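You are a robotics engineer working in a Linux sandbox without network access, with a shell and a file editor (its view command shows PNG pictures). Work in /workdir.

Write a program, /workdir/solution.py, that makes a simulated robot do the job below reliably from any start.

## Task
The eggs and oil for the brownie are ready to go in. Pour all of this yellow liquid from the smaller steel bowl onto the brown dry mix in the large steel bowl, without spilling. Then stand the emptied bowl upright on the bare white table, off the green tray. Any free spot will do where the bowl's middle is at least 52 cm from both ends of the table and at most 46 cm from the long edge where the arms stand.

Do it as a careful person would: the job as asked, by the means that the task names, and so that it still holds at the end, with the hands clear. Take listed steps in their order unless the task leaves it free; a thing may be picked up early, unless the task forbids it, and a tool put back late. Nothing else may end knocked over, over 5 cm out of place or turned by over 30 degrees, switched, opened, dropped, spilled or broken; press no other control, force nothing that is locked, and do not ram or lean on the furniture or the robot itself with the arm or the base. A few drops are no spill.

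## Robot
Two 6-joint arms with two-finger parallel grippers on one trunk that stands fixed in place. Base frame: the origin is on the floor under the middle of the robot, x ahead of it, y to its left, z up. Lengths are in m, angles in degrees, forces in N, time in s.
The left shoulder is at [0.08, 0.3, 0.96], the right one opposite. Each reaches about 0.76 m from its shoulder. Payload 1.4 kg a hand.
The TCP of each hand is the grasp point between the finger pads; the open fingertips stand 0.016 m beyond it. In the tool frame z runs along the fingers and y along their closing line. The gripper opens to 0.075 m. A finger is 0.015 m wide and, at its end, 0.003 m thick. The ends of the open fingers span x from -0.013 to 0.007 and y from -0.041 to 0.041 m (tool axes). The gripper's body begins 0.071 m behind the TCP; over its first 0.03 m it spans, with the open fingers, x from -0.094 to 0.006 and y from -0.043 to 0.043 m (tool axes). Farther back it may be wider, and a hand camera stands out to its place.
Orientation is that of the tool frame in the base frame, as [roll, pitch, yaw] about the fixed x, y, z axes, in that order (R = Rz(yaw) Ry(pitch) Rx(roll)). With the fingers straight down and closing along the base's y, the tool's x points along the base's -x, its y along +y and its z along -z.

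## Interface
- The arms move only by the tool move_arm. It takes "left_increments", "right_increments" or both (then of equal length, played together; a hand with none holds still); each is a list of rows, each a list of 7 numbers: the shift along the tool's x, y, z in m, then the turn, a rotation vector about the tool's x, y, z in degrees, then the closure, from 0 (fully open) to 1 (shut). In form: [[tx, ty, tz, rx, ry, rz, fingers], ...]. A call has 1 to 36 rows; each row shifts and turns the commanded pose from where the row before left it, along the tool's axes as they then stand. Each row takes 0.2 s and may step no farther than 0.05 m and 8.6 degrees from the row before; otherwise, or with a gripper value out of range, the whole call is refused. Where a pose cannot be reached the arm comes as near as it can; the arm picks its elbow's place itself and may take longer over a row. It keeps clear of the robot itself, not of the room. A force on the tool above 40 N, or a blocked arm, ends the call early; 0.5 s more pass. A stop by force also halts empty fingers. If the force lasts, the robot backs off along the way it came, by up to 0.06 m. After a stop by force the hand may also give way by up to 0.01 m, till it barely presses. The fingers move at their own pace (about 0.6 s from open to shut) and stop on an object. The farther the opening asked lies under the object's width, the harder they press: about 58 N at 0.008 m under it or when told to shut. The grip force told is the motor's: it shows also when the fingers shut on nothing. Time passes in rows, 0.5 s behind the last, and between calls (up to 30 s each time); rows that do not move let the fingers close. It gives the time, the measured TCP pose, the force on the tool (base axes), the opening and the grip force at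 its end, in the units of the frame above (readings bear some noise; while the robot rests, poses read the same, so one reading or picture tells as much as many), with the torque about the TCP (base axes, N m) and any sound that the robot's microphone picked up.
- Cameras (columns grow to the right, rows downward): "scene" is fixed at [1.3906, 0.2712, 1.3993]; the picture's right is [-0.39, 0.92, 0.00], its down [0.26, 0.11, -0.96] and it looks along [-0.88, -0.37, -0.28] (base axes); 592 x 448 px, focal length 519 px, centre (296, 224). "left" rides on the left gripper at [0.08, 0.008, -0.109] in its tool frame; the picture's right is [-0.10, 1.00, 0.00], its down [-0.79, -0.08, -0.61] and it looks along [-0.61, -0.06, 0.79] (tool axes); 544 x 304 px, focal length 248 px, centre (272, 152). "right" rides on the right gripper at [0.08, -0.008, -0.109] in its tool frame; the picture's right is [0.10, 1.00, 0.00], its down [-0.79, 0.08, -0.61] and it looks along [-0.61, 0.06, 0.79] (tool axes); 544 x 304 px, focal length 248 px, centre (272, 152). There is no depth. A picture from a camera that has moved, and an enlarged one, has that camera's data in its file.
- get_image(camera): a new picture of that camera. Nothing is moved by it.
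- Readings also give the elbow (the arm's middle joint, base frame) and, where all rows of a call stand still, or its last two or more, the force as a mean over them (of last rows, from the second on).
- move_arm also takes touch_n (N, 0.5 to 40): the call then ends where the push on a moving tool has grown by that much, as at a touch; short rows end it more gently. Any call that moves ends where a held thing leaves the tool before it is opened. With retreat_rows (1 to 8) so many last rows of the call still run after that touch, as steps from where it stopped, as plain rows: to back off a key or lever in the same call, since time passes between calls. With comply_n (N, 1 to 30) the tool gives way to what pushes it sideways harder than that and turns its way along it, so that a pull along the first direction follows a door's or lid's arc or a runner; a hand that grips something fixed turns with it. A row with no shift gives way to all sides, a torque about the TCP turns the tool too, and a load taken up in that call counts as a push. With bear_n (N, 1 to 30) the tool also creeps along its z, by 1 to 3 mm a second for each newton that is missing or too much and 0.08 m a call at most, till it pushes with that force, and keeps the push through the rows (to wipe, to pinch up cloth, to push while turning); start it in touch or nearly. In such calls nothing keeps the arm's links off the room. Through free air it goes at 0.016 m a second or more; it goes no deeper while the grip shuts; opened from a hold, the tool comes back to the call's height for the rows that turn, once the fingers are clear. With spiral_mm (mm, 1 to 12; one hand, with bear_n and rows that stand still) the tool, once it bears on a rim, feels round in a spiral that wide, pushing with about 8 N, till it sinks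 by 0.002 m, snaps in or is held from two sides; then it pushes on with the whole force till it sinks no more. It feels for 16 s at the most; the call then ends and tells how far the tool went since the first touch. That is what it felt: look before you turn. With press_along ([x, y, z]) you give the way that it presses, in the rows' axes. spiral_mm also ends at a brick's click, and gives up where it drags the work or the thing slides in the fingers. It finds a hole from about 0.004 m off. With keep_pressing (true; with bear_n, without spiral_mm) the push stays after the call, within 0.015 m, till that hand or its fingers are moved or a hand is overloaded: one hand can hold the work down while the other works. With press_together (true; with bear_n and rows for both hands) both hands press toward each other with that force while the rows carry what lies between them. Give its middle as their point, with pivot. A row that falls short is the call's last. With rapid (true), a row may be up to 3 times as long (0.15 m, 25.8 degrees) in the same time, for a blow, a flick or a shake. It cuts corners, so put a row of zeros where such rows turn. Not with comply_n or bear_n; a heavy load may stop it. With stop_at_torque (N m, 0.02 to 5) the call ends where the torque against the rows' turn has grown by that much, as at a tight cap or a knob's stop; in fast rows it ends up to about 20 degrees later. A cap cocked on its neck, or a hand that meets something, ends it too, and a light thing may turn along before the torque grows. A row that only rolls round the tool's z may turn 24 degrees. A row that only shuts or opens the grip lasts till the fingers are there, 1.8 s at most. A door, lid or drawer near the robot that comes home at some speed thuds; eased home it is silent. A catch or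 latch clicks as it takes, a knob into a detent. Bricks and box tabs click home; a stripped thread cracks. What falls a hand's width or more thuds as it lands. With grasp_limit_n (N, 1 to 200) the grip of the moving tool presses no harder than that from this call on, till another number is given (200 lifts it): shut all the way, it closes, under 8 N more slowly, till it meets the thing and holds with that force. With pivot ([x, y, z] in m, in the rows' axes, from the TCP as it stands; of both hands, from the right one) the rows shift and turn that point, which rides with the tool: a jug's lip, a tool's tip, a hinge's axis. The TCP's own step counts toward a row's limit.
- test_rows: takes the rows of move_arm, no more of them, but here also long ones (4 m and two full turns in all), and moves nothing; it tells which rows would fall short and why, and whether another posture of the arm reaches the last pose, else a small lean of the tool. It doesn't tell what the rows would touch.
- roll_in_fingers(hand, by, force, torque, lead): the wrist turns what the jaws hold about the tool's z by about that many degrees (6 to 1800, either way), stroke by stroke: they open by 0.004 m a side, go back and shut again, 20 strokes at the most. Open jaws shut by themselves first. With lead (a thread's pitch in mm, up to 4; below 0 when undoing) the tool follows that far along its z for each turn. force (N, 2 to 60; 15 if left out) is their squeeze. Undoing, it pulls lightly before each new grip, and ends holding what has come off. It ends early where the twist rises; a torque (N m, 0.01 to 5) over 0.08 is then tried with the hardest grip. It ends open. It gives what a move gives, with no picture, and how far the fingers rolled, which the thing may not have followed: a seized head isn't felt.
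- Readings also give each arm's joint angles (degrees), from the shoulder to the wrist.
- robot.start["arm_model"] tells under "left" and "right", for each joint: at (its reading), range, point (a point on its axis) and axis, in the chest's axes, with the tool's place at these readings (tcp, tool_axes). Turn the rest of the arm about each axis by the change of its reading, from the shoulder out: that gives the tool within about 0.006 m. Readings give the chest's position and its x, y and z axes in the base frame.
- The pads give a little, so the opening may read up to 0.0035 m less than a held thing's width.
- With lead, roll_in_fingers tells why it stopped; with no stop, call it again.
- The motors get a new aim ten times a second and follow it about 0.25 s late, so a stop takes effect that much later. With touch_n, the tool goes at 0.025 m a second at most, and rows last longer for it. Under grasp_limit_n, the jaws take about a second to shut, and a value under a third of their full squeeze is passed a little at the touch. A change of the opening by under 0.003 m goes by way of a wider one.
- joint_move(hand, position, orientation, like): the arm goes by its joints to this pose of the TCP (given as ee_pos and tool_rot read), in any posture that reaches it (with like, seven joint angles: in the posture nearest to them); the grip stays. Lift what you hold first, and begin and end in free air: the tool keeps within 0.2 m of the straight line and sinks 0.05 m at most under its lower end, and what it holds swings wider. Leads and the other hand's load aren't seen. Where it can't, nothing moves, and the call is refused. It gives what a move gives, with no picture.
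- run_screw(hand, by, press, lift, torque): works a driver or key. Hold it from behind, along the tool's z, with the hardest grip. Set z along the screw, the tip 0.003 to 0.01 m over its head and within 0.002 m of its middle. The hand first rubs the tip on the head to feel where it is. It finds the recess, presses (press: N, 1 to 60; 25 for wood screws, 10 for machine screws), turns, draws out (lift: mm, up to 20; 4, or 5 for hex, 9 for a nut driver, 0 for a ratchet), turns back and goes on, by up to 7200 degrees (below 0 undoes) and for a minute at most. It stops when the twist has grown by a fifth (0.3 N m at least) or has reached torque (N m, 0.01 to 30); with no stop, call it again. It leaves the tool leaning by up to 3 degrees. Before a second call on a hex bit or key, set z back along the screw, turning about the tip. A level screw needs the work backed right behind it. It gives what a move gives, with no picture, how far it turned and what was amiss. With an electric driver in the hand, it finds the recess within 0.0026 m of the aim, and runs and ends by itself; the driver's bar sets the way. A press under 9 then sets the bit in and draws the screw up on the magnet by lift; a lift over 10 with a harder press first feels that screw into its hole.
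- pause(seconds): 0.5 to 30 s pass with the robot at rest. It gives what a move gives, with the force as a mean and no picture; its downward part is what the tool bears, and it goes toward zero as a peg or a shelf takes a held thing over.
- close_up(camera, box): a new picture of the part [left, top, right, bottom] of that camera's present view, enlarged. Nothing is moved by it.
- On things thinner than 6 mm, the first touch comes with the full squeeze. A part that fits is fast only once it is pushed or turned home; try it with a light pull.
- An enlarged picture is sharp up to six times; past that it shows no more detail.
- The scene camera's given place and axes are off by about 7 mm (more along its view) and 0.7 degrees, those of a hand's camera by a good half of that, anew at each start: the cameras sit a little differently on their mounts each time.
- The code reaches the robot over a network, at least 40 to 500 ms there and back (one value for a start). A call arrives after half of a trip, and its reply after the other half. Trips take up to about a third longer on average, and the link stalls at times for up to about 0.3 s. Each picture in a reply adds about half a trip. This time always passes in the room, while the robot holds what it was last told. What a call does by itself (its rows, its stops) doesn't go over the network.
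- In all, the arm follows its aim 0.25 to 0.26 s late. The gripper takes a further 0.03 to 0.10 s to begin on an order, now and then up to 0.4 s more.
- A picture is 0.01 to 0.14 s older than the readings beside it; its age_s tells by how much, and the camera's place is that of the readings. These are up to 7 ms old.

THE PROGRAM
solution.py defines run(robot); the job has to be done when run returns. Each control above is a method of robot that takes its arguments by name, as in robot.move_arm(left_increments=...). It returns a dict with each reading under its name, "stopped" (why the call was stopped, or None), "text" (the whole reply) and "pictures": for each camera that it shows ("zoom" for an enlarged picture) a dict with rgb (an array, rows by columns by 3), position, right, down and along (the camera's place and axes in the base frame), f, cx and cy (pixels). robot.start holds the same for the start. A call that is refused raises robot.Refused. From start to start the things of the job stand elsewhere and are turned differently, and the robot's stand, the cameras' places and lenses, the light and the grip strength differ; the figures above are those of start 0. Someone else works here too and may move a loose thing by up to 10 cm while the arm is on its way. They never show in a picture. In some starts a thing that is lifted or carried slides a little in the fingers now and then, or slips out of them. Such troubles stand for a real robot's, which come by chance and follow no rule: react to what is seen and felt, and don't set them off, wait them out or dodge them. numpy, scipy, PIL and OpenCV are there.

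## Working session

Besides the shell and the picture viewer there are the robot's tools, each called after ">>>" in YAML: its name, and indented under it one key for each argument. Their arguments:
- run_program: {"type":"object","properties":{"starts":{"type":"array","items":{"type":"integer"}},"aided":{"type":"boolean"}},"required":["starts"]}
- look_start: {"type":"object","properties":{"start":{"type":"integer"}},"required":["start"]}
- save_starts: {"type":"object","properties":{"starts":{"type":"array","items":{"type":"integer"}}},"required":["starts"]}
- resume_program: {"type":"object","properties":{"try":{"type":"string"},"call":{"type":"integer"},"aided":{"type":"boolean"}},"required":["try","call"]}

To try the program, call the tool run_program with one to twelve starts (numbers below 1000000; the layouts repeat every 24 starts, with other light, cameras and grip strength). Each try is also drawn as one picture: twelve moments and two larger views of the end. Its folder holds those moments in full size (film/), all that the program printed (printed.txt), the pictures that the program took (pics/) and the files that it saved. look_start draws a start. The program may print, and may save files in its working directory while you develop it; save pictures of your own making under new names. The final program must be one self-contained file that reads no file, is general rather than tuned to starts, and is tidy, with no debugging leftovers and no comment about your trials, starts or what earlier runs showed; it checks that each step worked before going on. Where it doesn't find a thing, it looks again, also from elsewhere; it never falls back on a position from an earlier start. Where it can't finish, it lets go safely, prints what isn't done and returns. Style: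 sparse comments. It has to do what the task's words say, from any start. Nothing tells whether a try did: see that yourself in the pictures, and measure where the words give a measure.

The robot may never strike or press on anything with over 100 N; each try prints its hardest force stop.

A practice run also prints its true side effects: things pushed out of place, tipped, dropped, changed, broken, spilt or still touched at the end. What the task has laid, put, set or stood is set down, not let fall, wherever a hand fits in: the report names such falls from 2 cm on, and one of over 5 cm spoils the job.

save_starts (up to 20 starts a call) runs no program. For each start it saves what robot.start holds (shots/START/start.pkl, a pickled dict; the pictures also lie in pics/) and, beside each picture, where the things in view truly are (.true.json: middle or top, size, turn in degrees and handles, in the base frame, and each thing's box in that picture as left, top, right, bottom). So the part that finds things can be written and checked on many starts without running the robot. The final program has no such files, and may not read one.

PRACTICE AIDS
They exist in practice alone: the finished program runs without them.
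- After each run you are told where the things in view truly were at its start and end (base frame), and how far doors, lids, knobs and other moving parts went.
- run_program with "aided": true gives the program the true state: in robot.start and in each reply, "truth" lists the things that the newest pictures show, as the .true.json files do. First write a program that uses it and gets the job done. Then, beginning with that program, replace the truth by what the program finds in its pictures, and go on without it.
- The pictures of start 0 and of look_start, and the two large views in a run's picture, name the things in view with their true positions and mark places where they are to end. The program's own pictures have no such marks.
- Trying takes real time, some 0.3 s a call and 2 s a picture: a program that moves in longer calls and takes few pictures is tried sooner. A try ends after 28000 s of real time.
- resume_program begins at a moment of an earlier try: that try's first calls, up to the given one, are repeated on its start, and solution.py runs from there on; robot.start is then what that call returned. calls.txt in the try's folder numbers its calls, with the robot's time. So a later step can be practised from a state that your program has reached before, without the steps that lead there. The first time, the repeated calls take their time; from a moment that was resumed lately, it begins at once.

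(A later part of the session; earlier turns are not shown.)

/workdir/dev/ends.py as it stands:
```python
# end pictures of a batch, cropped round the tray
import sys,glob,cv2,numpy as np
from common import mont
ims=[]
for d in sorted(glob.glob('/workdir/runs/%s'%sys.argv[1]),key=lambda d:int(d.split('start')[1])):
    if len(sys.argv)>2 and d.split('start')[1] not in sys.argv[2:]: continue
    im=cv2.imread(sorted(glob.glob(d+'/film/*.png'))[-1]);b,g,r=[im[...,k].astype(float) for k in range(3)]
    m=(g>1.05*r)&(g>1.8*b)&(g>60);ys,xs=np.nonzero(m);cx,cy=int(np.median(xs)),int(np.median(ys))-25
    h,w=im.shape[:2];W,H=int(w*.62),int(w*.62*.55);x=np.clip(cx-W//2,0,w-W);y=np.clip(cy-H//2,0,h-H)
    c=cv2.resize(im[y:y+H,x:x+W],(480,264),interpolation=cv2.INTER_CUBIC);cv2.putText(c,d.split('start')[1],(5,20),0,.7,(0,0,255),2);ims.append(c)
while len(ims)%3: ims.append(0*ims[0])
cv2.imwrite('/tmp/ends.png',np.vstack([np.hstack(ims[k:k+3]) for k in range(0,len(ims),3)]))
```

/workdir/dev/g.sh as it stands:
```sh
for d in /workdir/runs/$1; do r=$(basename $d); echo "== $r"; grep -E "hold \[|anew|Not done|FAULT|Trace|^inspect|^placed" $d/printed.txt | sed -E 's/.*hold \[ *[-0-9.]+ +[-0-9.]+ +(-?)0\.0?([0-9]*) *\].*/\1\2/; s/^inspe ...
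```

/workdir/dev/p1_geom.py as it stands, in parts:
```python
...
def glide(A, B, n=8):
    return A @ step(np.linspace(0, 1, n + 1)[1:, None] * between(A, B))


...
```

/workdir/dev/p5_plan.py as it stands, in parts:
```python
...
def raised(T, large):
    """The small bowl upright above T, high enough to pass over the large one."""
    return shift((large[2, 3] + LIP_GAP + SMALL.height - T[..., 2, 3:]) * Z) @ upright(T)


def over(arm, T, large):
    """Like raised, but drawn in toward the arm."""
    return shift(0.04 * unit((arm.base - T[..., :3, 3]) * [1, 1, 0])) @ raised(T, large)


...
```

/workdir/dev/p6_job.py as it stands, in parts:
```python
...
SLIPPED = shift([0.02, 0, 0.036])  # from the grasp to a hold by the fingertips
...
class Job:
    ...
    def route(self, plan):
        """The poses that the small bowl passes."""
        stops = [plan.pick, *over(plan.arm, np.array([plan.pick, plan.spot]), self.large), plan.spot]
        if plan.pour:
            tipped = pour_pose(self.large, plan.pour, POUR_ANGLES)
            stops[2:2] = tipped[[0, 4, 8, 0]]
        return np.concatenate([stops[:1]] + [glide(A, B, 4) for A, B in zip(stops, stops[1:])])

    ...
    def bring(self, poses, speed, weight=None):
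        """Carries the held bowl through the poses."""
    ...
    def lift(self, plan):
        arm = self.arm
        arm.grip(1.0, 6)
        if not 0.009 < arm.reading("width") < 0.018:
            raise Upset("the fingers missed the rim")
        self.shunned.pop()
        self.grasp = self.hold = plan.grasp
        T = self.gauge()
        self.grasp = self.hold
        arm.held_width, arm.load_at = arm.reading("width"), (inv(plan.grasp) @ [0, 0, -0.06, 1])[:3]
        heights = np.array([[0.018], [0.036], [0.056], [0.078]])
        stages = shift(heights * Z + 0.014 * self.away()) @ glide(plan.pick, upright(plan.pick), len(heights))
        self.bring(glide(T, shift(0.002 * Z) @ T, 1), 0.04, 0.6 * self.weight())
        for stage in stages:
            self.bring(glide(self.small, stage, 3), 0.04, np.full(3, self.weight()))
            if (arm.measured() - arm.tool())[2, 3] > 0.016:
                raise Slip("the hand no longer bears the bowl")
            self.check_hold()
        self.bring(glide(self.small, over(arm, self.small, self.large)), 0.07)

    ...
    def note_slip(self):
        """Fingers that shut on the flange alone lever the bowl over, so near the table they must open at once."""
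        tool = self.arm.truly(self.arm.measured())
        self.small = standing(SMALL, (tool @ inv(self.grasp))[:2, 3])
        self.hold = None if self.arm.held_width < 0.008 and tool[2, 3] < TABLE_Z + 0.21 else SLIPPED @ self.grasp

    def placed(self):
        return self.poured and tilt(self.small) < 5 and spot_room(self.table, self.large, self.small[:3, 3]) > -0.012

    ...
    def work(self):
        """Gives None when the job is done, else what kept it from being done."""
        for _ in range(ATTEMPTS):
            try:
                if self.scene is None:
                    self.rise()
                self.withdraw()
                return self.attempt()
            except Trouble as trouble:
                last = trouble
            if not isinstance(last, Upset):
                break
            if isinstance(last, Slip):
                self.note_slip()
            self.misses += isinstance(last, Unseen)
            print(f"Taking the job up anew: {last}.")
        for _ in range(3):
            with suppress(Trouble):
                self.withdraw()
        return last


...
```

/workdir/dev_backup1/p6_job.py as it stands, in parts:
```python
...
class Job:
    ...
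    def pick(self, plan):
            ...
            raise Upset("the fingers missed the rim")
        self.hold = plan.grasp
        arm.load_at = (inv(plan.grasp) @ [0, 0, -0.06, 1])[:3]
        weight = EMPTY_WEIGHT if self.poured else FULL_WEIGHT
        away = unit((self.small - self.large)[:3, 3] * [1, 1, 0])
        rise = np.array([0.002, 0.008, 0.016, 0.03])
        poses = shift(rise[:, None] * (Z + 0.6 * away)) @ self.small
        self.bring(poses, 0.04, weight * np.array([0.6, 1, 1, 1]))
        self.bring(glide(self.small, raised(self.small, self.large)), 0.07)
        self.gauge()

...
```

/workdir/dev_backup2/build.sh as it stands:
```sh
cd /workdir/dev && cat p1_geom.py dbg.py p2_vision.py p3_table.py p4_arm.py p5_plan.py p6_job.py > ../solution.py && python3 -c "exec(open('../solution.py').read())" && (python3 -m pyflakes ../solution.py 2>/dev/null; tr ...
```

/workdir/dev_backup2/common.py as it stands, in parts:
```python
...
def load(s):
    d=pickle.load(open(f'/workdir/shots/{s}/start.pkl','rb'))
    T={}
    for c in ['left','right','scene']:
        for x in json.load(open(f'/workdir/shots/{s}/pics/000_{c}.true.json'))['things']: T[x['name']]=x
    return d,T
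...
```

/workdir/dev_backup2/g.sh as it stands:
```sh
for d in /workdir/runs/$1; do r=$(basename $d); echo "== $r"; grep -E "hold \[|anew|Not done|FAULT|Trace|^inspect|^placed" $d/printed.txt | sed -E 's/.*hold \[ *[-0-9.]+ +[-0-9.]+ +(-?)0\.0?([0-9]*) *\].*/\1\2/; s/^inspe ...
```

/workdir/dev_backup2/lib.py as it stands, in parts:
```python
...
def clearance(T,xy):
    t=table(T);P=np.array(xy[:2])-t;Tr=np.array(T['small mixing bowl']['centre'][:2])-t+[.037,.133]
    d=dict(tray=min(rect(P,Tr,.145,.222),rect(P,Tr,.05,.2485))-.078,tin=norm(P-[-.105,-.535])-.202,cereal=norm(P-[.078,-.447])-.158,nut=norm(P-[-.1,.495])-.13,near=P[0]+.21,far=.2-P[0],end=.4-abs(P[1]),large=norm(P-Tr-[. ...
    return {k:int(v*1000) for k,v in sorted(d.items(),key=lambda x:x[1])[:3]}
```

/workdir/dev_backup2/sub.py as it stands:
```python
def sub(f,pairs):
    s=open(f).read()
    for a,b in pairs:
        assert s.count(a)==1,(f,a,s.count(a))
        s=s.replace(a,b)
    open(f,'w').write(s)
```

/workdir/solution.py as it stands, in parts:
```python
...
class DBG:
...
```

```bash
cd /workdir/dev; cat > e5.py <<'E'
from sub import sub
sub('p6_job.py',[
('''        self.bring(glide(self.small, over(arm, self.small, self.large)), 0.07)''','''        self.bring(glide(self.small, raised(self.small, self.large)), 0.07)'''),
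('''        stops = [plan.pick, *over(plan.arm, np.array([plan.pick, plan.spot]), self.large), plan.spot]''','''        stops = [plan.pick, raised(plan.pick, self.large), over(plan.arm, plan.spot, self.large), plan.spot]'''),
('''else SLIPPED @ self.grasp
''','''else SLIPPED @ self.grasp
        if not self.poured:
            print("Some liquid may have been spilt.")
'''),
('''            if isinstance(last, Slip):
                self.note_slip()
            self.misses += isinstance(last, Unseen)
            print(f"Taking the job up anew: {last}.")
''','''            print(f"Taking the job up anew: {last}.")
            self.misses += isinstance(last, Unseen)
            if isinstance(last, Slip):
                self.note_slip()
'''),
])
E
python3 e5.py; cat build.sh; cat > final.sh <<'E'
cd /workdir/dev
cat p1_geom.py p2_vision.py p3_table.py p4_arm.py p5_plan.py p6_job.py | grep -v '# DBG$' > ../solution.py
grep -n DBG ../solution.py; awk 'length>120{print FILENAME":"NR}' ../solution.py; python3 -m pyflakes ../solution.py 2>/dev/null; wc -l ../solution.py
E
bash final.sh; python3 mock.py; bash build.sh; python3 mock.py | tail -1
```

```text
cd /workdir/dev && cat p1_geom.py dbg.py p2_vision.py p3_table.py p4_arm.py p5_plan.py p6_job.py > ../solution.py && python3 -c "exec(open('../solution.py').read())" && (python3 -m pyflakes ../solution.py 2>/dev/null; true)
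1215 ../solution.py
layout 0 {} moves 45 held 28 True [ 0.406 -0.356  0.99 ]
Taking the job up anew: the bowl slipped.
Some liquid may have been spilt.
Taking the job up anew: the bowl slipped.
Some liquid may have been spilt.
layout 17 {3: 0.003, 12: 0.0} moves 91 held 41 True [ 0.454 -0.228  0.99 ]
Taking the job up anew: the right arm stopped early (force 45).
layout 16 {9: 'blocked', 14: 'force 45', 55: 0.003} moves 85 held 53 True [0.398 0.244 0.99 ]
layout 16 {9: 'blocked', 14: 'force 45', 55: 0.003} moves 85 held 53 True [0.398 0.244 0.99 ]
```

>>> run_program:
  starts: [105,106,110,111,112,113,114,115,121,123,125,127]
  aided: false

```text
start 105: the program ran to its end; ended at 154 s after 89 calls; force stops 0; side effects: none; picture: runs/021_start105/film.png
truly, at the start (base frame, m): small mixing bowl middle [0.597, -0.211, 0.95], turned 90.0 degrees; large mixing bowl middle [0.637, 0.034, 0.961], turned 90.0 degrees; white table top [0.57, -0.1, 0.9], turned 90.0 degrees; lid middle [0.39, 0.5, 1.02], turned 75.0 degrees; hazelnut dish middle [0.47, 0.395, 0.923], turned 90.0 degrees; cocoa tin middle [0.39, 0.5, 0.963], turned 75.0 degrees; cake tin middle [0.465, -0.635, 0.937], turned 90.0 degrees; sugar jar middle [0.4, 0.62, 0.982], turned 90.0 degrees; silicone spatula middle [0.465, -0.795, 0.906], turned -178.0 degrees; spoon middle [0.515, 0.6, 0.909], turned 98.0 degrees; small hanging ring middle [0.518, -0.149, 0.965], turned to 90.0 degrees (shut 8.0, open 100.0); cereal bowl middle [0.648, -0.547, 0.931], turned 90.0 degrees; kitchen scale middle [0.685, 0.475, 0.909], turned 90.0 degrees; fork middle [0.689, 0.093, 0.98], turned -111.0 degrees
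truly, at the end (base frame, m): small mixing bowl middle [0.417, -0.401, 0.946], turned 67.0 degrees; large mixing bowl middle [0.637, 0.034, 0.961], turned 90.0 degrees; white table top [0.57, -0.1, 0.9], turned 90.0 degrees; small hanging ring middle [0.366, -0.309, 0.962], turned to 71.9 degrees (shut 8.0, open 100.0); lid middle [0.39, 0.5, 1.02], turned 75.0 degrees; cocoa tin middle [0.39, 0.5, 0.963], turned 75.0 degrees; hazelnut dish middle [0.47, 0.395, 0.923], turned 90.0 degrees
truly, parts that move: small hanging ring turns from 8 (shut) to 100 (open) degrees: 90 at the start, 9.3 to 90 on the way, 71.9 at the end; large hanging ring turns from 8 (shut) to 100 (open) degrees: 33.2 at the start, 33.2 to 34.4 on the way, 34.4 at the end; split ring turns from -70 (shut) to 70 (open) degrees: 0 at the start, 0 to 0 on the way, 0 at the end

start 106: the program ran to its end; ended at 256 s after 142 calls; force stops 0; side effects: none; picture: runs/021_start106/film.png
truly, at the start (base frame, m): small mixing bowl middle [0.387, -0.161, 0.95], turned 90.0 degrees; large mixing bowl middle [0.427, 0.084, 0.961], turned 90.0 degrees; white table top [0.57, -0.05, 0.9], turned 90.0 degrees; fork middle [0.479, 0.143, 0.98], turned -111.0 degrees; hazelnut dish middle [0.47, 0.445, 0.923], turned 90.0 degrees; lid middle [0.39, 0.55, 1.02], turned 75.0 degrees; cocoa tin middle [0.39, 0.55, 0.963], turned 75.0 degrees; cake tin middle [0.465, -0.585, 0.937], turned 90.0 degrees; silicone spatula middle [0.465, -0.745, 0.906], turned -178.0 degrees; serving tray middle [0.424, -0.028, 0.915], turned 90.0 degrees; large hanging ring middle [0.537, -0.017, 0.992], turned to 33.2 degrees (shut 8.0, open 100.0); split ring middle [0.551, -0.021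, 0.973], turned to 0.0 degrees (shut -70.0, open 70.0); cereal bowl middle [0.648, -0.497, 0.931], turned 90.0 degrees; spoon middle [0.515, 0.65, 0.909], turned 98.0 degrees
truly, at the end (base frame, m): small mixing bowl middle [0.681, -0.315, 0.946], turned 66.0 degrees; large mixing bowl middle [0.427, 0.084, 0.961], turned 90.0 degrees; white table top [0.57, -0.05, 0.9], turned 90.0 degrees; serving tray middle [0.424, -0.028, 0.915], turned 90.0 degrees; cake tin middle [0.465, -0.585, 0.937], turned 90.0 degrees
truly, parts that move: large hanging ring turns from 8 (shut) to 100 (open) degrees: 33.2 at the start, 33.2 to 34.7 on the way, 34.7 at the end; split ring turns from -70 (shut) to 70 (open) degrees: 0 at the start, 0 to 0 on the way, 0 at the end; small hanging ring turns from 8 (shut) to 100 (open) degrees: 90 at the start, 17 to 91.9 on the way, 71 at the end

start 110: the program ran to its end; ended at 242 s after 142 calls; force stops 0; side effects: none; picture: runs/021_start110/film.png
truly, at the start (base frame, m): small mixing bowl middle [0.598, -0.211, 0.95], turned 90.0 degrees; large mixing bowl middle [0.638, 0.034, 0.961], turned 90.0 degrees; white table top [0.57, -0.1, 0.9], turned 90.0 degrees; lid middle [0.39, 0.5, 1.02], turned 75.0 degrees; hazelnut dish middle [0.47, 0.395, 0.923], turned 90.0 degrees; cocoa tin middle [0.39, 0.5, 0.963], turned 75.0 degrees; cake tin middle [0.465, -0.635, 0.937], turned 90.0 degrees; sugar jar middle [0.4, 0.62, 0.982], turned 90.0 degrees; silicone spatula middle [0.465, -0.795, 0.906], turned -178.0 degrees; spoon middle [0.515, 0.6, 0.909], turned 98.0 degrees; small hanging ring middle [0.519, -0.149, 0.965], turned to 90.0 degrees (shut 8.0, open 100.0); cereal bowl middle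 [0.648, -0.547, 0.931], turned 90.0 degrees; kitchen scale middle [0.685, 0.475, 0.909], turned 90.0 degrees; fork middle [0.69, 0.093, 0.98], turned -111.0 degrees
truly, at the end (base frame, m): small mixing bowl middle [0.415, -0.395, 0.946], turned 79.0 degrees; large mixing bowl middle [0.638, 0.034, 0.961], turned 90.0 degrees; white table top [0.57, -0.1, 0.9], turned 90.0 degrees; small hanging ring middle [0.345, -0.316, 0.962], turned to 72.1 degrees (shut 8.0, open 100.0); lid middle [0.39, 0.5, 1.02], turned 75.0 degrees; cocoa tin middle [0.39, 0.5, 0.963], turned 75.0 degrees; hazelnut dish middle [0.47, 0.395, 0.923], turned 90.0 degrees
truly, parts that move: small hanging ring turns from 8 (shut) to 100 (open) degrees: 90 at the start, 40.4 to 93.2 on the way, 72.1 at the end; large hanging ring turns from 8 (shut) to 100 (open) degrees: 33.2 at the start, 33.2 to 34.8 on the way, 34.8 at the end; split ring turns from -70 (shut) to 70 (open) degrees: 0 at the start, 0 to 0 on the way, 0 at the end

start 111: the program ran to its end; ended at 156 s after 89 calls; force stops 0; side effects: none; picture: runs/021_start111/film.png
truly, at the start (base frame, m): small mixing bowl middle [0.532, -0.269, 0.95], turned 90.0 degrees; large mixing bowl middle [0.572, -0.024, 0.961], turned 90.0 degrees; hazelnut dish middle [0.47, 0.445, 0.923], turned 90.0 degrees; cocoa tin middle [0.39, 0.55, 0.963], turned 75.0 degrees; cake tin middle [0.465, -0.585, 0.937], turned 90.0 degrees; small hanging ring middle [0.453, -0.207, 0.965], turned to 90.0 degrees (shut 8.0, open 100.0); silicone spatula middle [0.465, -0.745, 0.906], turned -178.0 degrees; fork middle [0.624, 0.035, 0.98], turned -111.0 degrees; cereal bowl middle [0.648, -0.497, 0.931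], turned 90.0 degrees; spoon middle [0.515, 0.65, 0.909], turned 98.0 degrees
truly, at the end (base frame, m): small mixing bowl middle [0.411, 0.212, 0.946], turned 100.0 degrees; large mixing bowl middle [0.572, -0.024, 0.961], turned 90.0 degrees; small hanging ring middle [0.318, 0.262, 0.962], turned to 72.7 degrees (shut 8.0, open 100.0); cake tin middle [0.465, -0.585, 0.937], turned 90.0 degrees
truly, parts that move: small hanging ring turns from 8 (shut) to 100 (open) degrees: 90 at the start, 11 to 90.1 on the way, 72.7 at the end; large hanging ring turns from 8 (shut) to 100 (open) degrees: 33.2 at the start, 33.2 to 34.2 on the way, 34.2 at the end; split ring turns from -70 (shut) to 70 (open) degrees: 0 at the start, 0 to 0 on the way, 0 at the end

start 112: the program ran to its end; ended at 192 s after 93 calls; force stops 0; side effects: none; picture: runs/021_start112/film.png
truly, at the start (base frame, m): small mixing bowl middle [0.532, -0.214, 0.95], turned 90.0 degrees; large mixing bowl middle [0.572, 0.031, 0.961], turned 90.0 degrees; cake tin middle [0.465, -0.535, 0.937], turned 90.0 degrees; hazelnut dish middle [0.47, 0.495, 0.923], turned 90.0 degrees; lid middle [0.39, 0.6, 1.02], turned 75.0 degrees; cocoa tin middle [0.39, 0.6, 0.963], turned 75.0 degrees; silicone spatula middle [0.465, -0.695, 0.906], turned -178.0 degrees; fork middle [0.624, 0.09, 0.98], turned -111.0 degrees; small hanging ring middle [0.453, -0.152, 0.965], turned to 90.0 degrees (shut 8.0, open 100.0); cereal bowl middle [0.648, -0.447, 0.931], turned 90.0 degrees; lid middle [0.4, 0.72, 1.067], turned 90.0 degrees; sugar jar middle [0.4, 0.72, 0.982], turned 90.0 degrees; whisk middle [0.475, -0.79, 0.927], turned 168.0 degrees
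truly, at the end (base frame, m): small mixing bowl middle [0.398, 0.252, 0.946], turned 110.0 degrees; large mixing bowl middle [0.572, 0.031, 0.961], turned 90.0 degrees; small hanging ring middle [0.298, 0.285, 0.962], turned to 72.8 degrees (shut 8.0, open 100.0); cake tin middle [0.465, -0.535, 0.937], turned 90.0 degrees
truly, parts that move: small hanging ring turns from 8 (shut) to 100 (open) degrees: 90 at the start, 8 to 90 on the way, 72.8 at the end; large hanging ring turns from 8 (shut) to 100 (open) degrees: 33.2 at the start, 33.2 to 35 on the way, 35 at the end; split ring turns from -70 (shut) to 70 (open) degrees: 0 at the start, 0 to 0 on the way, 0 at the end

start 113: the program ran to its end; ended at 152 s after 91 calls; force stops 0; side effects: none; picture: runs/021_start113/film.png
truly, at the start (base frame, m): small mixing bowl middle [0.582, -0.031, 0.95], turned 90.0 degrees; large mixing bowl middle [0.622, 0.214, 0.961], turned 90.0 degrees; white table top [0.62, 0.0, 0.9], turned 90.0 degrees; hazelnut dish middle [0.52, 0.495, 0.923], turned 90.0 degrees; cake tin middle [0.515, -0.535, 0.937], turned 90.0 degrees; serving tray middle [0.619, 0.102, 0.915], turned 90.0 degrees; fork middle [0.674, 0.273, 0.98], turned -111.0 degrees; cereal bowl middle [0.698, -0.447, 0.931], turned 90.0 degrees; silicone spatula middle [0.515, -0.695, 0.906], turned -178.0 degrees
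truly, at the end (base frame, m): small mixing bowl middle [0.444, -0.227, 0.946], turned 47.0 degrees; large mixing bowl middle [0.622, 0.214, 0.961], turned 90.0 degrees; white table top [0.62, 0.0, 0.9], turned 90.0 degrees; lid middle [0.44, 0.6, 1.02], turned 75.0 degrees; cocoa tin middle [0.44, 0.6, 0.963], turned 75.0 degrees; hazelnut dish middle [0.52, 0.495, 0.923], turned 90.0 degrees; small hanging ring middle [0.429, -0.128, 0.961], turned to 91.5 degrees (shut 8.0, open 100.0)
truly, parts that move: small hanging ring turns from 8 (shut) to 100 (open) degrees: 90 at the start, 90 to 91.5 on the way, 91.5 at the end; large hanging ring turns from 8 (shut) to 100 (open) degrees: 33.2 at the start, 33.2 to 34.2 on the way, 34.2 at the end; split ring turns from -70 (shut) to 70 (open) degrees: 0 at the start, 0 to 0 on the way, 0 at the end

start 114: the program ran to its end; ended at 160 s after 95 calls; force stops 0; side effects: none; picture: runs/021_start114/film.png
truly, at the start (base frame, m): small mixing bowl middle [0.603, -0.161, 0.95], turned 90.0 degrees; large mixing bowl middle [0.643, 0.084, 0.961], turned 90.0 degrees; white table top [0.57, -0.05, 0.9], turned 90.0 degrees; hazelnut dish middle [0.47, 0.445, 0.923], turned 90.0 degrees; lid middle [0.39, 0.55, 1.02], turned 75.0 degrees; cocoa tin middle [0.39, 0.55, 0.963], turned 75.0 degrees; cake tin middle [0.465, -0.585, 0.937], turned 90.0 degrees; silicone spatula middle [0.465, -0.745, 0.906], turned -178.0 degrees; fork middle [0.695, 0.143, 0.98], turned -111.0 degrees; cereal bowl middle [0.648, -0.497, 0.931], turned 90.0 degrees; spoon middle [0.515, 0.65, 0.909], turned 98.0 degrees
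truly, at the end (base frame, m): small mixing bowl middle [0.423, -0.349, 0.946], turned 80.0 degrees; large mixing bowl middle [0.643, 0.084, 0.961], turned 90.0 degrees; white table top [0.57, -0.05, 0.9], turned 90.0 degrees; small hanging ring middle [0.352, -0.271, 0.962], turned to 74.4 degrees (shut 8.0, open 100.0); lid middle [0.39, 0.55, 1.02], turned 75.0 degrees; cocoa tin middle [0.39, 0.55, 0.963], turned 75.0 degrees; hazelnut dish middle [0.47, 0.445, 0.923], turned 90.0 degrees; cake tin middle [0.465, -0.585, 0.937], turned 90.0 degrees
truly, parts that move: small hanging ring turns from 8 (shut) to 100 (open) degrees: 90 at the start, 8.3 to 90 on the way, 74.4 at the end; large hanging ring turns from 8 (shut) to 100 (open) degrees: 33.2 at the start, 33.2 to 34.1 on the way, 34.1 at the end; split ring turns from -70 (shut) to 70 (open) degrees: 0 at the start, 0 to 0 on the way, 0 at the end

start 115: the program ran to its end; ended at 155 s after 90 calls; force stops 0; side effects: none; picture: runs/021_start115/film.png
truly, at the start (base frame, m): small mixing bowl middle [0.532, -0.218, 0.95], turned 90.0 degrees; large mixing bowl middle [0.572, 0.027, 0.961], turned 90.0 degrees; hazelnut dish middle [0.47, 0.445, 0.923], turned 90.0 degrees; lid middle [0.39, 0.55, 1.02], turned 75.0 degrees; cocoa tin middle [0.39, 0.55, 0.963], turned 75.0 degrees; cake tin middle [0.465, -0.585, 0.937], turned 90.0 degrees; silicone spatula middle [0.465, -0.745, 0.906], turned -178.0 degrees; small hanging ring middle [0.453, -0.156, 0.965], turned to 90.0 degrees (shut 8.0, open 100.0); fork middle [0.624, 0.086, 0.98], turned -111.0 degrees; cereal bowl middle [0.648, -0.497, 0.931], turned 90.0 degrees; spoon middle [0.515, 0.65, 0.909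], turned 98.0 degrees
truly, at the end (base frame, m): small mixing bowl middle [0.383, 0.222, 0.946], turned 114.0 degrees; large mixing bowl middle [0.572, 0.027, 0.961], turned 90.0 degrees; white table top [0.57, -0.05, 0.9], turned 90.0 degrees; small hanging ring middle [0.281, 0.248, 0.962], turned to 71.6 degrees (shut 8.0, open 100.0); lid middle [0.39, 0.55, 1.02], turned 75.0 degrees; cake tin middle [0.465, -0.585, 0.937], turned 90.0 degrees
truly, parts that move: small hanging ring turns from 8 (shut) to 100 (open) degrees: 90 at the start, 11.2 to 91.1 on the way, 71.6 at the end; split ring turns from -70 (shut) to 70 (open) degrees: 0 at the start, 0 to 0 on the way, 0 at the end

start 121: the program ran to its end; ended at 163 s after 92 calls; force stops 0; side effects: none; picture: runs/021_start121/film.png
truly, at the start (base frame, m): small mixing bowl middle [0.532, -0.23, 0.95], turned 90.0 degrees; large mixing bowl middle [0.572, 0.015, 0.961], turned 90.0 degrees; cake tin middle [0.465, -0.535, 0.937], turned 90.0 degrees; hazelnut dish middle [0.47, 0.495, 0.923], turned 90.0 degrees; lid middle [0.39, 0.6, 1.02], turned 75.0 degrees; cocoa tin middle [0.39, 0.6, 0.963], turned 75.0 degrees; silicone spatula middle [0.465, -0.695, 0.906], turned -178.0 degrees; small hanging ring middle [0.453, -0.168, 0.965], turned to 90.0 degrees (shut 8.0, open 100.0); fork middle [0.624, 0.074, 0.98], turned -111.0 degrees; cereal bowl middle [0.648, -0.447, 0.931], turned 90.0 degrees; lid middle [0.4, 0.72, 1.067], turned 90.0 degrees; sugar jar middle [0.4, 0.72, 0.982], turned 90.0 degrees; whisk middle [0.475, -0.79, 0.927], turned 168.0 degrees
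truly, at the end (base frame, m): small mixing bowl middle [0.396, 0.229, 0.946], turned 139.0 degrees; large mixing bowl middle [0.572, 0.015, 0.961], turned 90.0 degrees; small hanging ring middle [0.293, 0.21, 0.962], turned to 72.7 degrees (shut 8.0, open 100.0); cake tin middle [0.465, -0.535, 0.937], turned 90.0 degrees
truly, parts that move: small hanging ring turns from 8 (shut) to 100 (open) degrees: 90 at the start, 30.8 to 90.4 on the way, 72.7 at the end; large hanging ring turns from 8 (shut) to 100 (open) degrees: 33.2 at the start, 33.2 to 34.3 on the way, 34.3 at the end; split ring turns from -70 (shut) to 70 (open) degrees: 0 at the start, 0 to 0 on the way, 0 at the end

start 123: the program ran to its end; ended at 161 s after 96 calls; force stops 0; side effects: none; picture: runs/021_start123/film.png
truly, at the start (base frame, m): small mixing bowl middle [0.442, -0.161, 0.95], turned 90.0 degrees; large mixing bowl middle [0.482, 0.084, 0.961], turned 90.0 degrees; white table top [0.62, -0.05, 0.9], turned 90.0 degrees; hazelnut dish middle [0.52, 0.445, 0.923], turned 90.0 degrees; cocoa tin middle [0.44, 0.55, 0.963], turned 75.0 degrees; fork middle [0.534, 0.143, 0.98], turned -111.0 degrees; cake tin middle [0.515, -0.585, 0.937], turned 90.0 degrees; lid middle [0.44, 0.55, 1.02], turned 75.0 degrees; serving tray middle [0.479, -0.028, 0.915], turned 90.0 degrees; sugar jar middle [0.45, 0.67, 0.982], turned 90.0 degrees; cereal bowl middle [0.698, -0.497, 0.931], turned 90.0 degrees; lid middle [0.45, 0.67, 1.067], turned 90.0 degrees; large hanging ring middle [0.592, -0.017, 0.992], turned to 33.2 degrees (shut 8.0, open 100.0)
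truly, at the end (base frame, m): small mixing bowl middle [0.568, -0.356, 0.946], turned 69.0 degrees; large mixing bowl middle [0.482, 0.084, 0.961], turned 90.0 degrees; white table top [0.62, -0.05, 0.9], turned 90.0 degrees; small hanging ring middle [0.514, -0.267, 0.961], turned to 78.2 degrees (shut 8.0, open 100.0); fork middle [0.533, 0.143, 0.98], turned -111.0 degrees
truly, parts that move: large hanging ring turns from 8 (shut) to 100 (open) degrees: 33.2 at the start, 33.2 to 34.2 on the way, 34.2 at the end; small hanging ring turns from 8 (shut) to 100 (open) degrees: 90 at the start, 8 to 92 on the way, 78.2 at the end; split ring turns from -70 (shut) to 70 (open) degrees: 0 at the start, 0 to 0 on the way, 0 at the end

start 125: the program ran to its end; ended at 184 s after 90 calls; force stops 0; side effects: none; picture: runs/021_start125/film.png
truly, at the start (base frame, m): small mixing bowl middle [0.532, -0.158, 0.95], turned 90.0 degrees; large mixing bowl middle [0.572, 0.087, 0.961], turned 90.0 degrees; lid middle [0.39, 0.45, 1.02], turned 75.0 degrees; cocoa tin middle [0.39, 0.45, 0.963], turned 75.0 degrees; hazelnut dish middle [0.47, 0.345, 0.923], turned 90.0 degrees; lid middle [0.4, 0.57, 1.067], turned 90.0 degrees; sugar jar middle [0.4, 0.57, 0.982], turned 90.0 degrees; cake tin middle [0.465, -0.685, 0.937], turned 90.0 degrees; fork middle [0.624, 0.146, 0.98], turned -111.0 degrees; spoon middle [0.515, 0.55, 0.909], turned 98.0 degrees; vegetable oil bottle middle [0.39, 0.7, 1.036], turned 110.0 degrees; kitchen scale middle [0.685, 0.425, 0.909], turned 90.0 degrees; small hanging ring middle [0.453, -0.096, 0.965], turned to 90.0 degrees (shut 8.0, open 100.0); serving tray middle [0.569, -0.025, 0.915],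 turned 90.0 degrees; cereal bowl middle [0.648, -0.597, 0.931], turned 90.0 degrees
truly, at the end (base frame, m): small mixing bowl middle [0.441, -0.414, 0.946], turned 77.0 degrees; large mixing bowl middle [0.572, 0.087, 0.961], turned 90.0 degrees; white table top [0.57, -0.15, 0.9], turned 90.0 degrees; small hanging ring middle [0.375, -0.333, 0.962], turned to 72.9 degrees (shut 8.0, open 100.0); lid middle [0.39, 0.45, 1.02], turned 75.0 degrees; cocoa tin middle [0.39, 0.45, 0.963], turned 75.0 degrees; hazelnut dish middle [0.47, 0.345, 0.923], turned 90.0 degrees; fork middle [0.623, 0.146, 0.98], turned -111.0 degrees; lid middle [0.4, 0.57, 1.067], turned 90.0 degrees
truly, parts that move: small hanging ring turns from 8 (shut) to 100 (open) degrees: 90 at the start, 8.1 to 90.1 on the way, 72.9 at the end; large hanging ring turns from 8 (shut) to 100 (open) degrees: 33.2 at the start, 33.2 to 34.7 on the way, 34.7 at the end; split ring turns from -70 (shut) to 70 (open) degrees: 0 at the start, 0 to 0 on the way, 0 at the end

start 127: the program ran to its end; ended at 175 s after 91 calls; force stops 0; side effects: none; picture: runs/021_start127/film.png
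truly, at the start (base frame, m): small mixing bowl middle [0.518, -0.011, 0.95], turned 90.0 degrees; large mixing bowl middle [0.558, 0.234, 0.961], turned 90.0 degrees; white table top [0.62, 0.1, 0.9], turned 90.0 degrees; cake tin middle [0.515, -0.435, 0.937], turned 90.0 degrees; hazelnut dish middle [0.52, 0.595, 0.923], turned 90.0 degrees; fork middle [0.61, 0.293, 0.98], turned -111.0 degrees; cocoa tin middle [0.44, 0.7, 0.963], turned 75.0 degrees; serving tray middle [0.555, 0.122, 0.915], turned 90.0 degrees; lid middle [0.44, 0.7, 1.02], turned 75.0 degrees; cereal bowl middle [0.698, -0.347, 0.931], turned 90.0 degrees
truly, at the end (base frame, m): small mixing bowl middle [0.443, -0.236, 0.946], turned 72.0 degrees; large mixing bowl middle [0.558, 0.234, 0.961], turned 90.0 degrees; white table top [0.62, 0.1, 0.9], turned 90.0 degrees; fork middle [0.609, 0.293, 0.98], turned -111.0 degrees
truly, parts that move: large hanging ring turns from 8 (shut) to 100 (open) degrees: 33.2 at the start, 33.2 to 34.7 on the way, 34.7 at the end; small hanging ring turns from 8 (shut) to 100 (open) degrees: 90 at the start, 89.7 to 90.6 on the way, 90.6 at the end; split ring turns from -70 (shut) to 70 (open) degrees: 0 at the start, 0 to 0 on the way, 0 at the end
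```

```bash
cd /workdir/dev; bash g.sh '021*' | paste - - | cut -c1-260; python3 ends.py '021*'; cat > cl.py <<'E'
from lib import *
a=sys.argv[1].split()
for k in range(0,len(a),3): print(a[k],clearance(load(int(a[k])%24)[1],[float(a[k+1]),float(a[k+2])]))
E
python3 cl.py "105 .417 -.401 106 .681 -.315 110 .415 -.395 111 .411 .212 112 .398 .252 113 .444 -.227 114 .423 -.349 115 .383 .222 121 .396 .229 123 .568 -.356 125 .441 -.414 127 .443 -.236"
```

```text
== 021_start105	GRASP -3 -33 -33 -32 -31 -31 -31 -26 -26 -33 -33 -32 -34 placed [ 0.423 -0.399  0.989] 0.303 0.772 0.042
== 021_start106	GRASP -36 -32 -07 <the bowl has slid in the fingers.> -07 -09 GRASP -38 -34 -35 -32 -33 -34 -35 -34 -32 -37 -37 -36 -38 placed [ 0.686 -0.317  0.989] 0.399 0.712 0.035
== 021_start110	GRASP -3 -28 -29 -16 <the bowl has slid in the fingers.> -16 -16 GRASP -31 -28 -29 -35 -35 -31 -32 -36 -36 -34 -34 -33 -34 placed [ 0.422 -0.387  0.989] 0.114 0.794 0.038
== 021_start111	GRASP -28 -25 -28 -26 -27 -26 -24 -36 -36 -26 -22 -19 -27 placed [0.419 0.214 0.989] 1.237 0.757 0.035
== 021_start112	GRASP -32 -3 -31 -3 -32 -32 -36 -39 -39 -41 -33 -27 -29 placed [0.404 0.253 0.991] 1.35 0.88 0.024
== 021_start113	GRASP -34 -29 -28 -3 -29 -3 -36 -39 -39 -35 -33 -32 -33 placed [ 0.447 -0.222  0.99 ] 1.077 0.801 0.021
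== 021_start114	GRASP -36 -33 -33 -34 -33 -34 -31 -32 -34 -36 -36 -35 -36 placed [ 0.434 -0.338  0.992] 0.602 0.723 0.036
== 021_start115	GRASP -34 -29 -35 -31 -3 -29 -24 -28 -2 -26 -29 -27 -3 placed [0.389 0.231 0.988] 0.348 0.889 0.013
== 021_start121	GRASP -33 -33 -33 -32 -33 -35 -34 -39 -39 -39 -32 -35 -36 placed [0.397 0.221 0.988] 1.044 0.796 0.021
== 021_start123	GRASP -35 -35 -36 -37 -37 -34 -33 -33 -33 -36 -34 -36 -4 placed [ 0.574 -0.357  0.993] 0.354 0.848 0.017
== 021_start125	GRASP -3 -28 -28 -28 -29 -3 -34 -34 -34 -35 -35 -32 -32 placed [ 0.438 -0.402  0.988] 0.32 0.882 0.068
== 021_start127	GRASP -37 -36 -36 -33 -35 -33 -33 -33 -33 -33 -38 -33 -34 placed [ 0.448 -0.231  0.99 ] 0.158 0.64 0.009
105 {'tin': 36, 'tray': 46, 'near': 56}
106 {'cereal': 26, 'tray': 51, 'far': 89}
110 {'tray': 43, 'tin': 43, 'near': 54}
111 {'large': 42, 'tray': 48, 'near': 50}
112 {'tray': 36, 'near': 37, 'large': 38}
113 {'tray': 33, 'near': 34, 'tin': 114}
114 {'tin': 37, 'tray': 44, 'near': 62}
115 {'tray': 16, 'near': 22, 'large': 28}
121 {'tray': 29, 'large': 34, 'near': 35}
123 {'tray': 10, 'tin': 33, 'cereal': 33}
125 {'tin': 70, 'near': 80, 'tray': 82}
127 {'tin': 9, 'near': 33, 'tray': 47}
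```

View /tmp/ends.png

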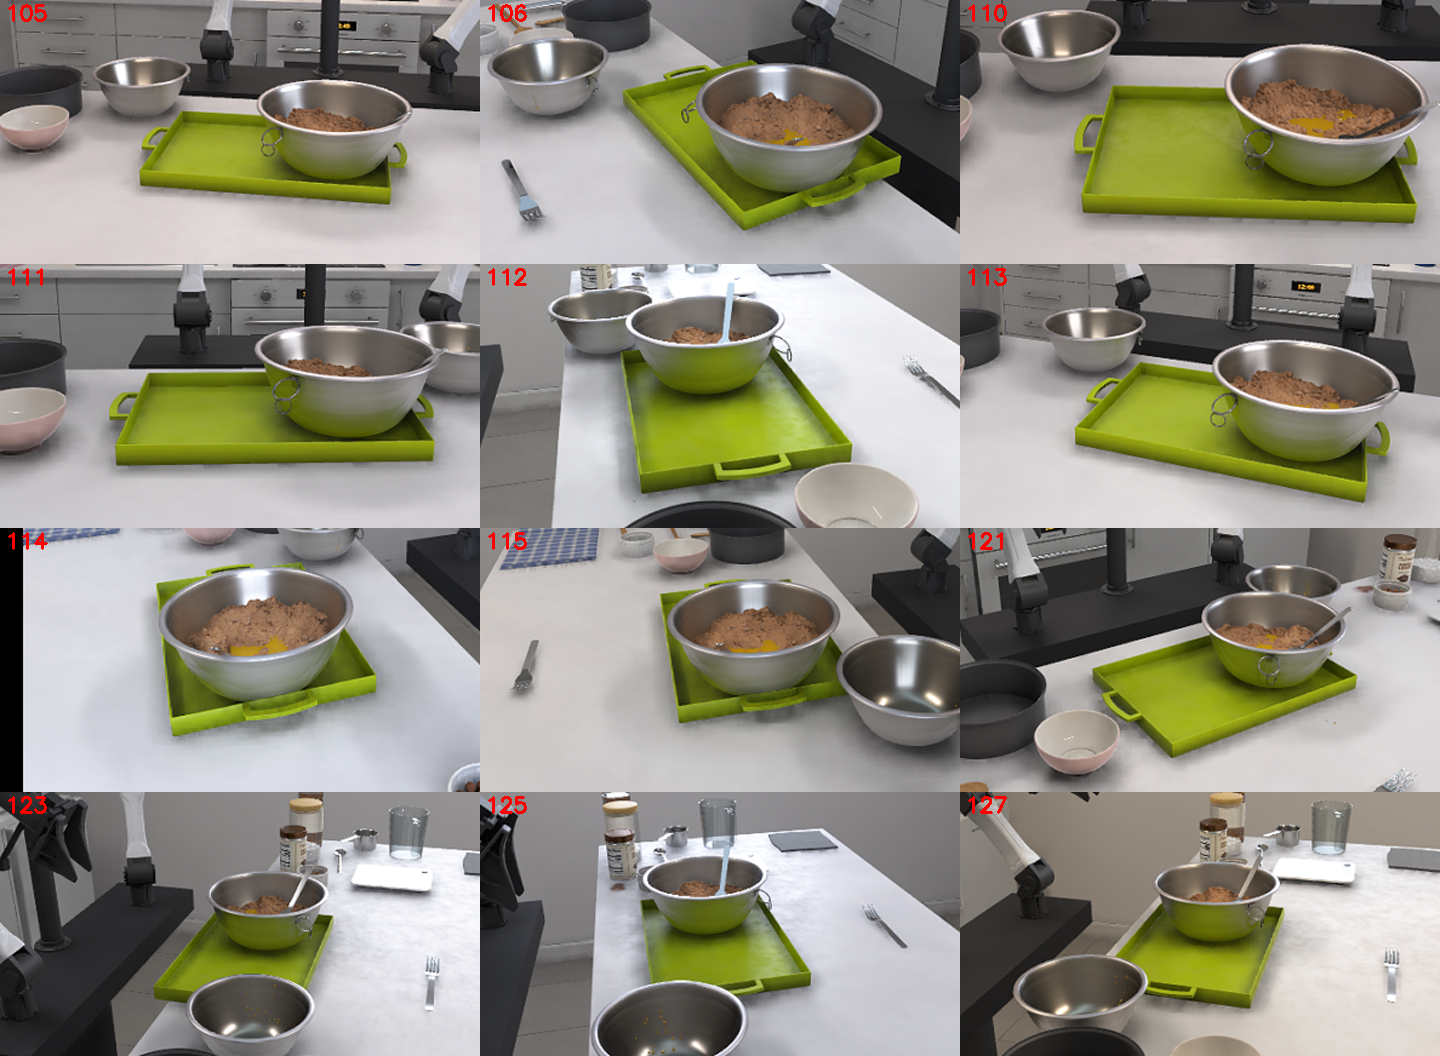

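```bash
cd /workdir/dev; ls ../runs/021_start105/pics | tail -6; cat > tops.py <<'E'
import sys,glob,cv2,numpy as np
ims=[]
for d in sorted(glob.glob('/workdir/runs/%s'%sys.argv[1]),key=lambda d:int(d.split('start')[1])):
    f=[f for f in sorted(glob.glob(d+'/pics/*')) if ('left' in f or 'right' in f) and not f.endswith('json')][-1]
    c=cv2.imread(f);cv2.putText(c,d.split('start')[1],(5,20),0,.7,(0,0,255),2);ims.append(c)
while len(ims)%3: ims.append(0*ims[0])
cv2.imwrite('/tmp/tops.png',np.vstack([np.hstack(ims[k:k+3]) for k in range(0,len(ims),3)]))
E
python3 tops.py '021*'
```

```text
105_zoom.json
105_zoom.png
110_left.json
110_left.png
111_zoom.json
111_zoom.png
```

View /tmp/tops.png

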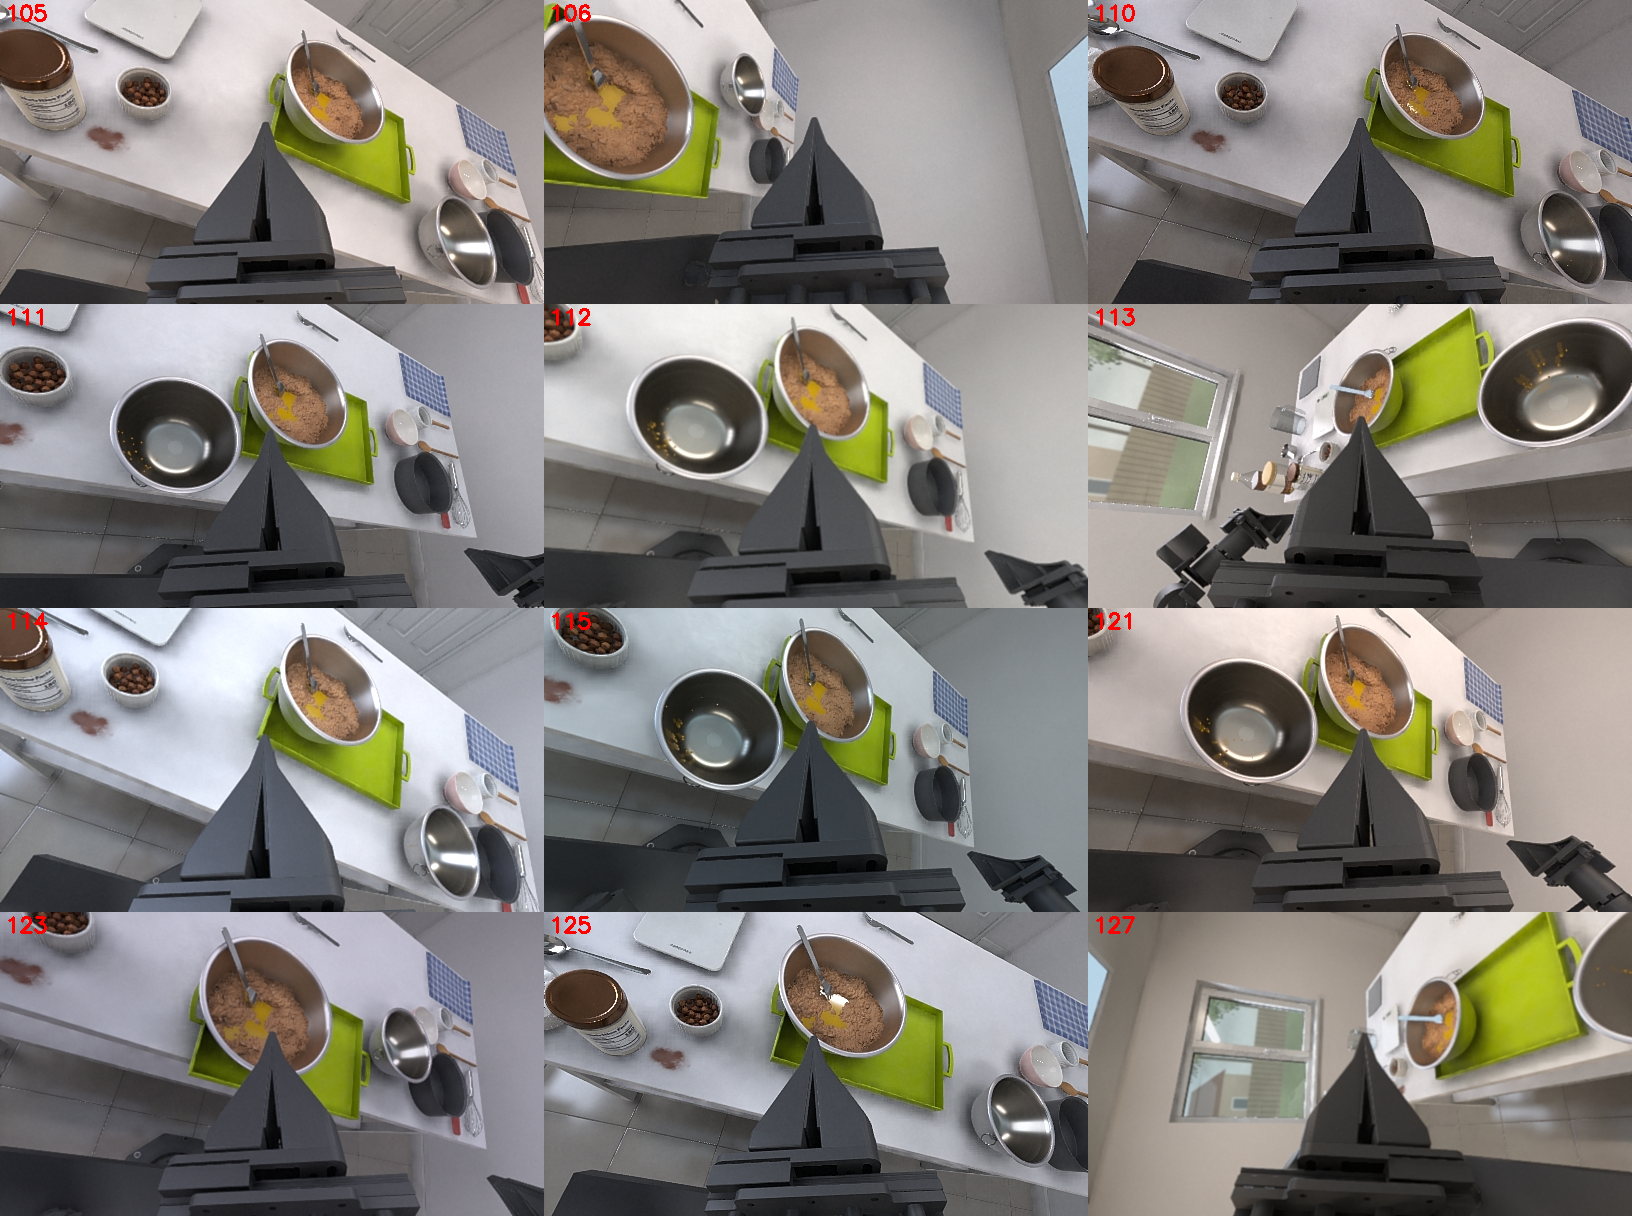

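```bash
cd /workdir/runs; for d in 021*; do echo -n "${d#021_start} "; grep -E "^(scene|found|table|watcher|inspect)" $d/printed.txt | sed -E 's/^scene \[[^]]*\] ([0-9.]+) \[[^]]*\]/sc \1/; s/^found \[[^]]*\] \[[^]]*\]/f/; s/^table [0-9.]+ /t /; s/middle [-0-9.]+//; s/^watcher/w/; s/^inspect \[[^]]*\] \[[^]]*\]/i/' | tr -s ' ' | head -5| paste -s -d'|' | sed -E 's/0\.([0-9][0-9])[0-9]/.\1/g'; done; grep -h "^travel" 021*/printed.txt | awk '{print $3}' | sort -n | head -5 | paste -s; grep -c FAULT 021*/printed.txt | paste -s; grep -h "^cpu" 021*/printed.txt | paste -s;  grep -hE "(refresh|track) [SL]" 021*/printed.txt | sed -E 's/.*(refresh|track) (.) d (\[[^]]*\]).* sc ([0-9.]+).*/\4 \1 \2 \3/' | sort -n | head -5
```

```text
105 sc .85 .90|f [.84 .75 .80 .69 .79 .86]|t 0 1.263 .41 .08|w .61 .75 [1. 1. .90 .89]|i .69 .34
106 sc .63 0.93|f [0.75 .69 .63 .75 .65 .92]|t 0 1.445 .32 .04|w .67 .56 [0.8 1. 1. .94]|i .74 .19
110 sc .83 .86|f [.90 .71 .76 .73 .76 0.78 ]|t 0 1.415 .31 .06|w .65 .71 [.99 1. .92 .87]|i .66 .20
111 sc .87 .89|f [0.78 .81 .83 .70 .76 .81]|t 0 1.82 .44 .16|w .74 .75 [.82 1. 1. .90]|i .65 .27
112 sc .99 .79|f [.83 .81 1. .72 .72 .82]|t 0 1.816 .44 .15|w .71 .73 [.82 .98 1. .91]|i .54 .19
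113 sc .89 .91|f [.82 .69 .83 .71 .68 .86]|t 0 2.185 .40 .12|w .94 .66 [.72 .99 .99 .92]|i .61 0.0
114 sc .61 .80|f [.70 .72 .54 0.69 .72 .78]|sc 1 .80|f [0.87 .73 0.55 .71 0.73 .77]|t 0 1.452 0.38 .05
115 sc .59 .83|f [.86 .78 .56 .71 .74 .80]|t 0 1.764 .44 .08|w .68 .72 [.82 .96 .94 .88]|i .68 .27
121 sc .97 .85|f [.87 .85 .90 .71 .72 .74]|t -1 1.434 .32 0.05|w .70 .73 [.83 .96 .99 .88]|i .70 .16
123 sc .99 .89|f [.91 .76 .98 .77 .71 .81]|t 0 1.499 .30 .05|w .72 .69 [.79 1. 1. .88]|i .74 .28
125 sc .98 .77|f [.87 .69 1. 0.76 .72 .78]|t 0 1.603 .32 .09|w .70 .74 [.86 1. 0.98 .84]|i .66 .19
127 sc .98 .86|f [.96 .72 .97 .73 .70 .88]|t 0 1.939 .37 .12|w 1.0 .77 [.99 1. .39 .82]|i .48 0.0
0.011	0.011	0.012	0.014	0.017
021_start105/printed.txt:0	021_start106/printed.txt:0	021_start110/printed.txt:0	021_start111/printed.txt:0	021_start112/printed.txt:0	021_start113/printed.txt:0	021_start114/printed.txt:0	021_start115/printed.txt:0	021_start121/printed.txt:0	021_start123/printed.txt:0	021_start125/printed.txt:0	021_start127/printed.txt:0
cpu 25	cpu 40	cpu 42	cpu 24	cpu 26	cpu 23	cpu 30	cpu 25	cpu 24	cpu 25	cpu 25	cpu 22
0.40 track L [-4.  8. -3.]
0.52 track L [-1.  0. -5.]
0.55 track L [-4.  3.  1.]
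0.62 refresh S [-0. -4.  1.]
0.62 refresh S [-3.  3.  2.]
```

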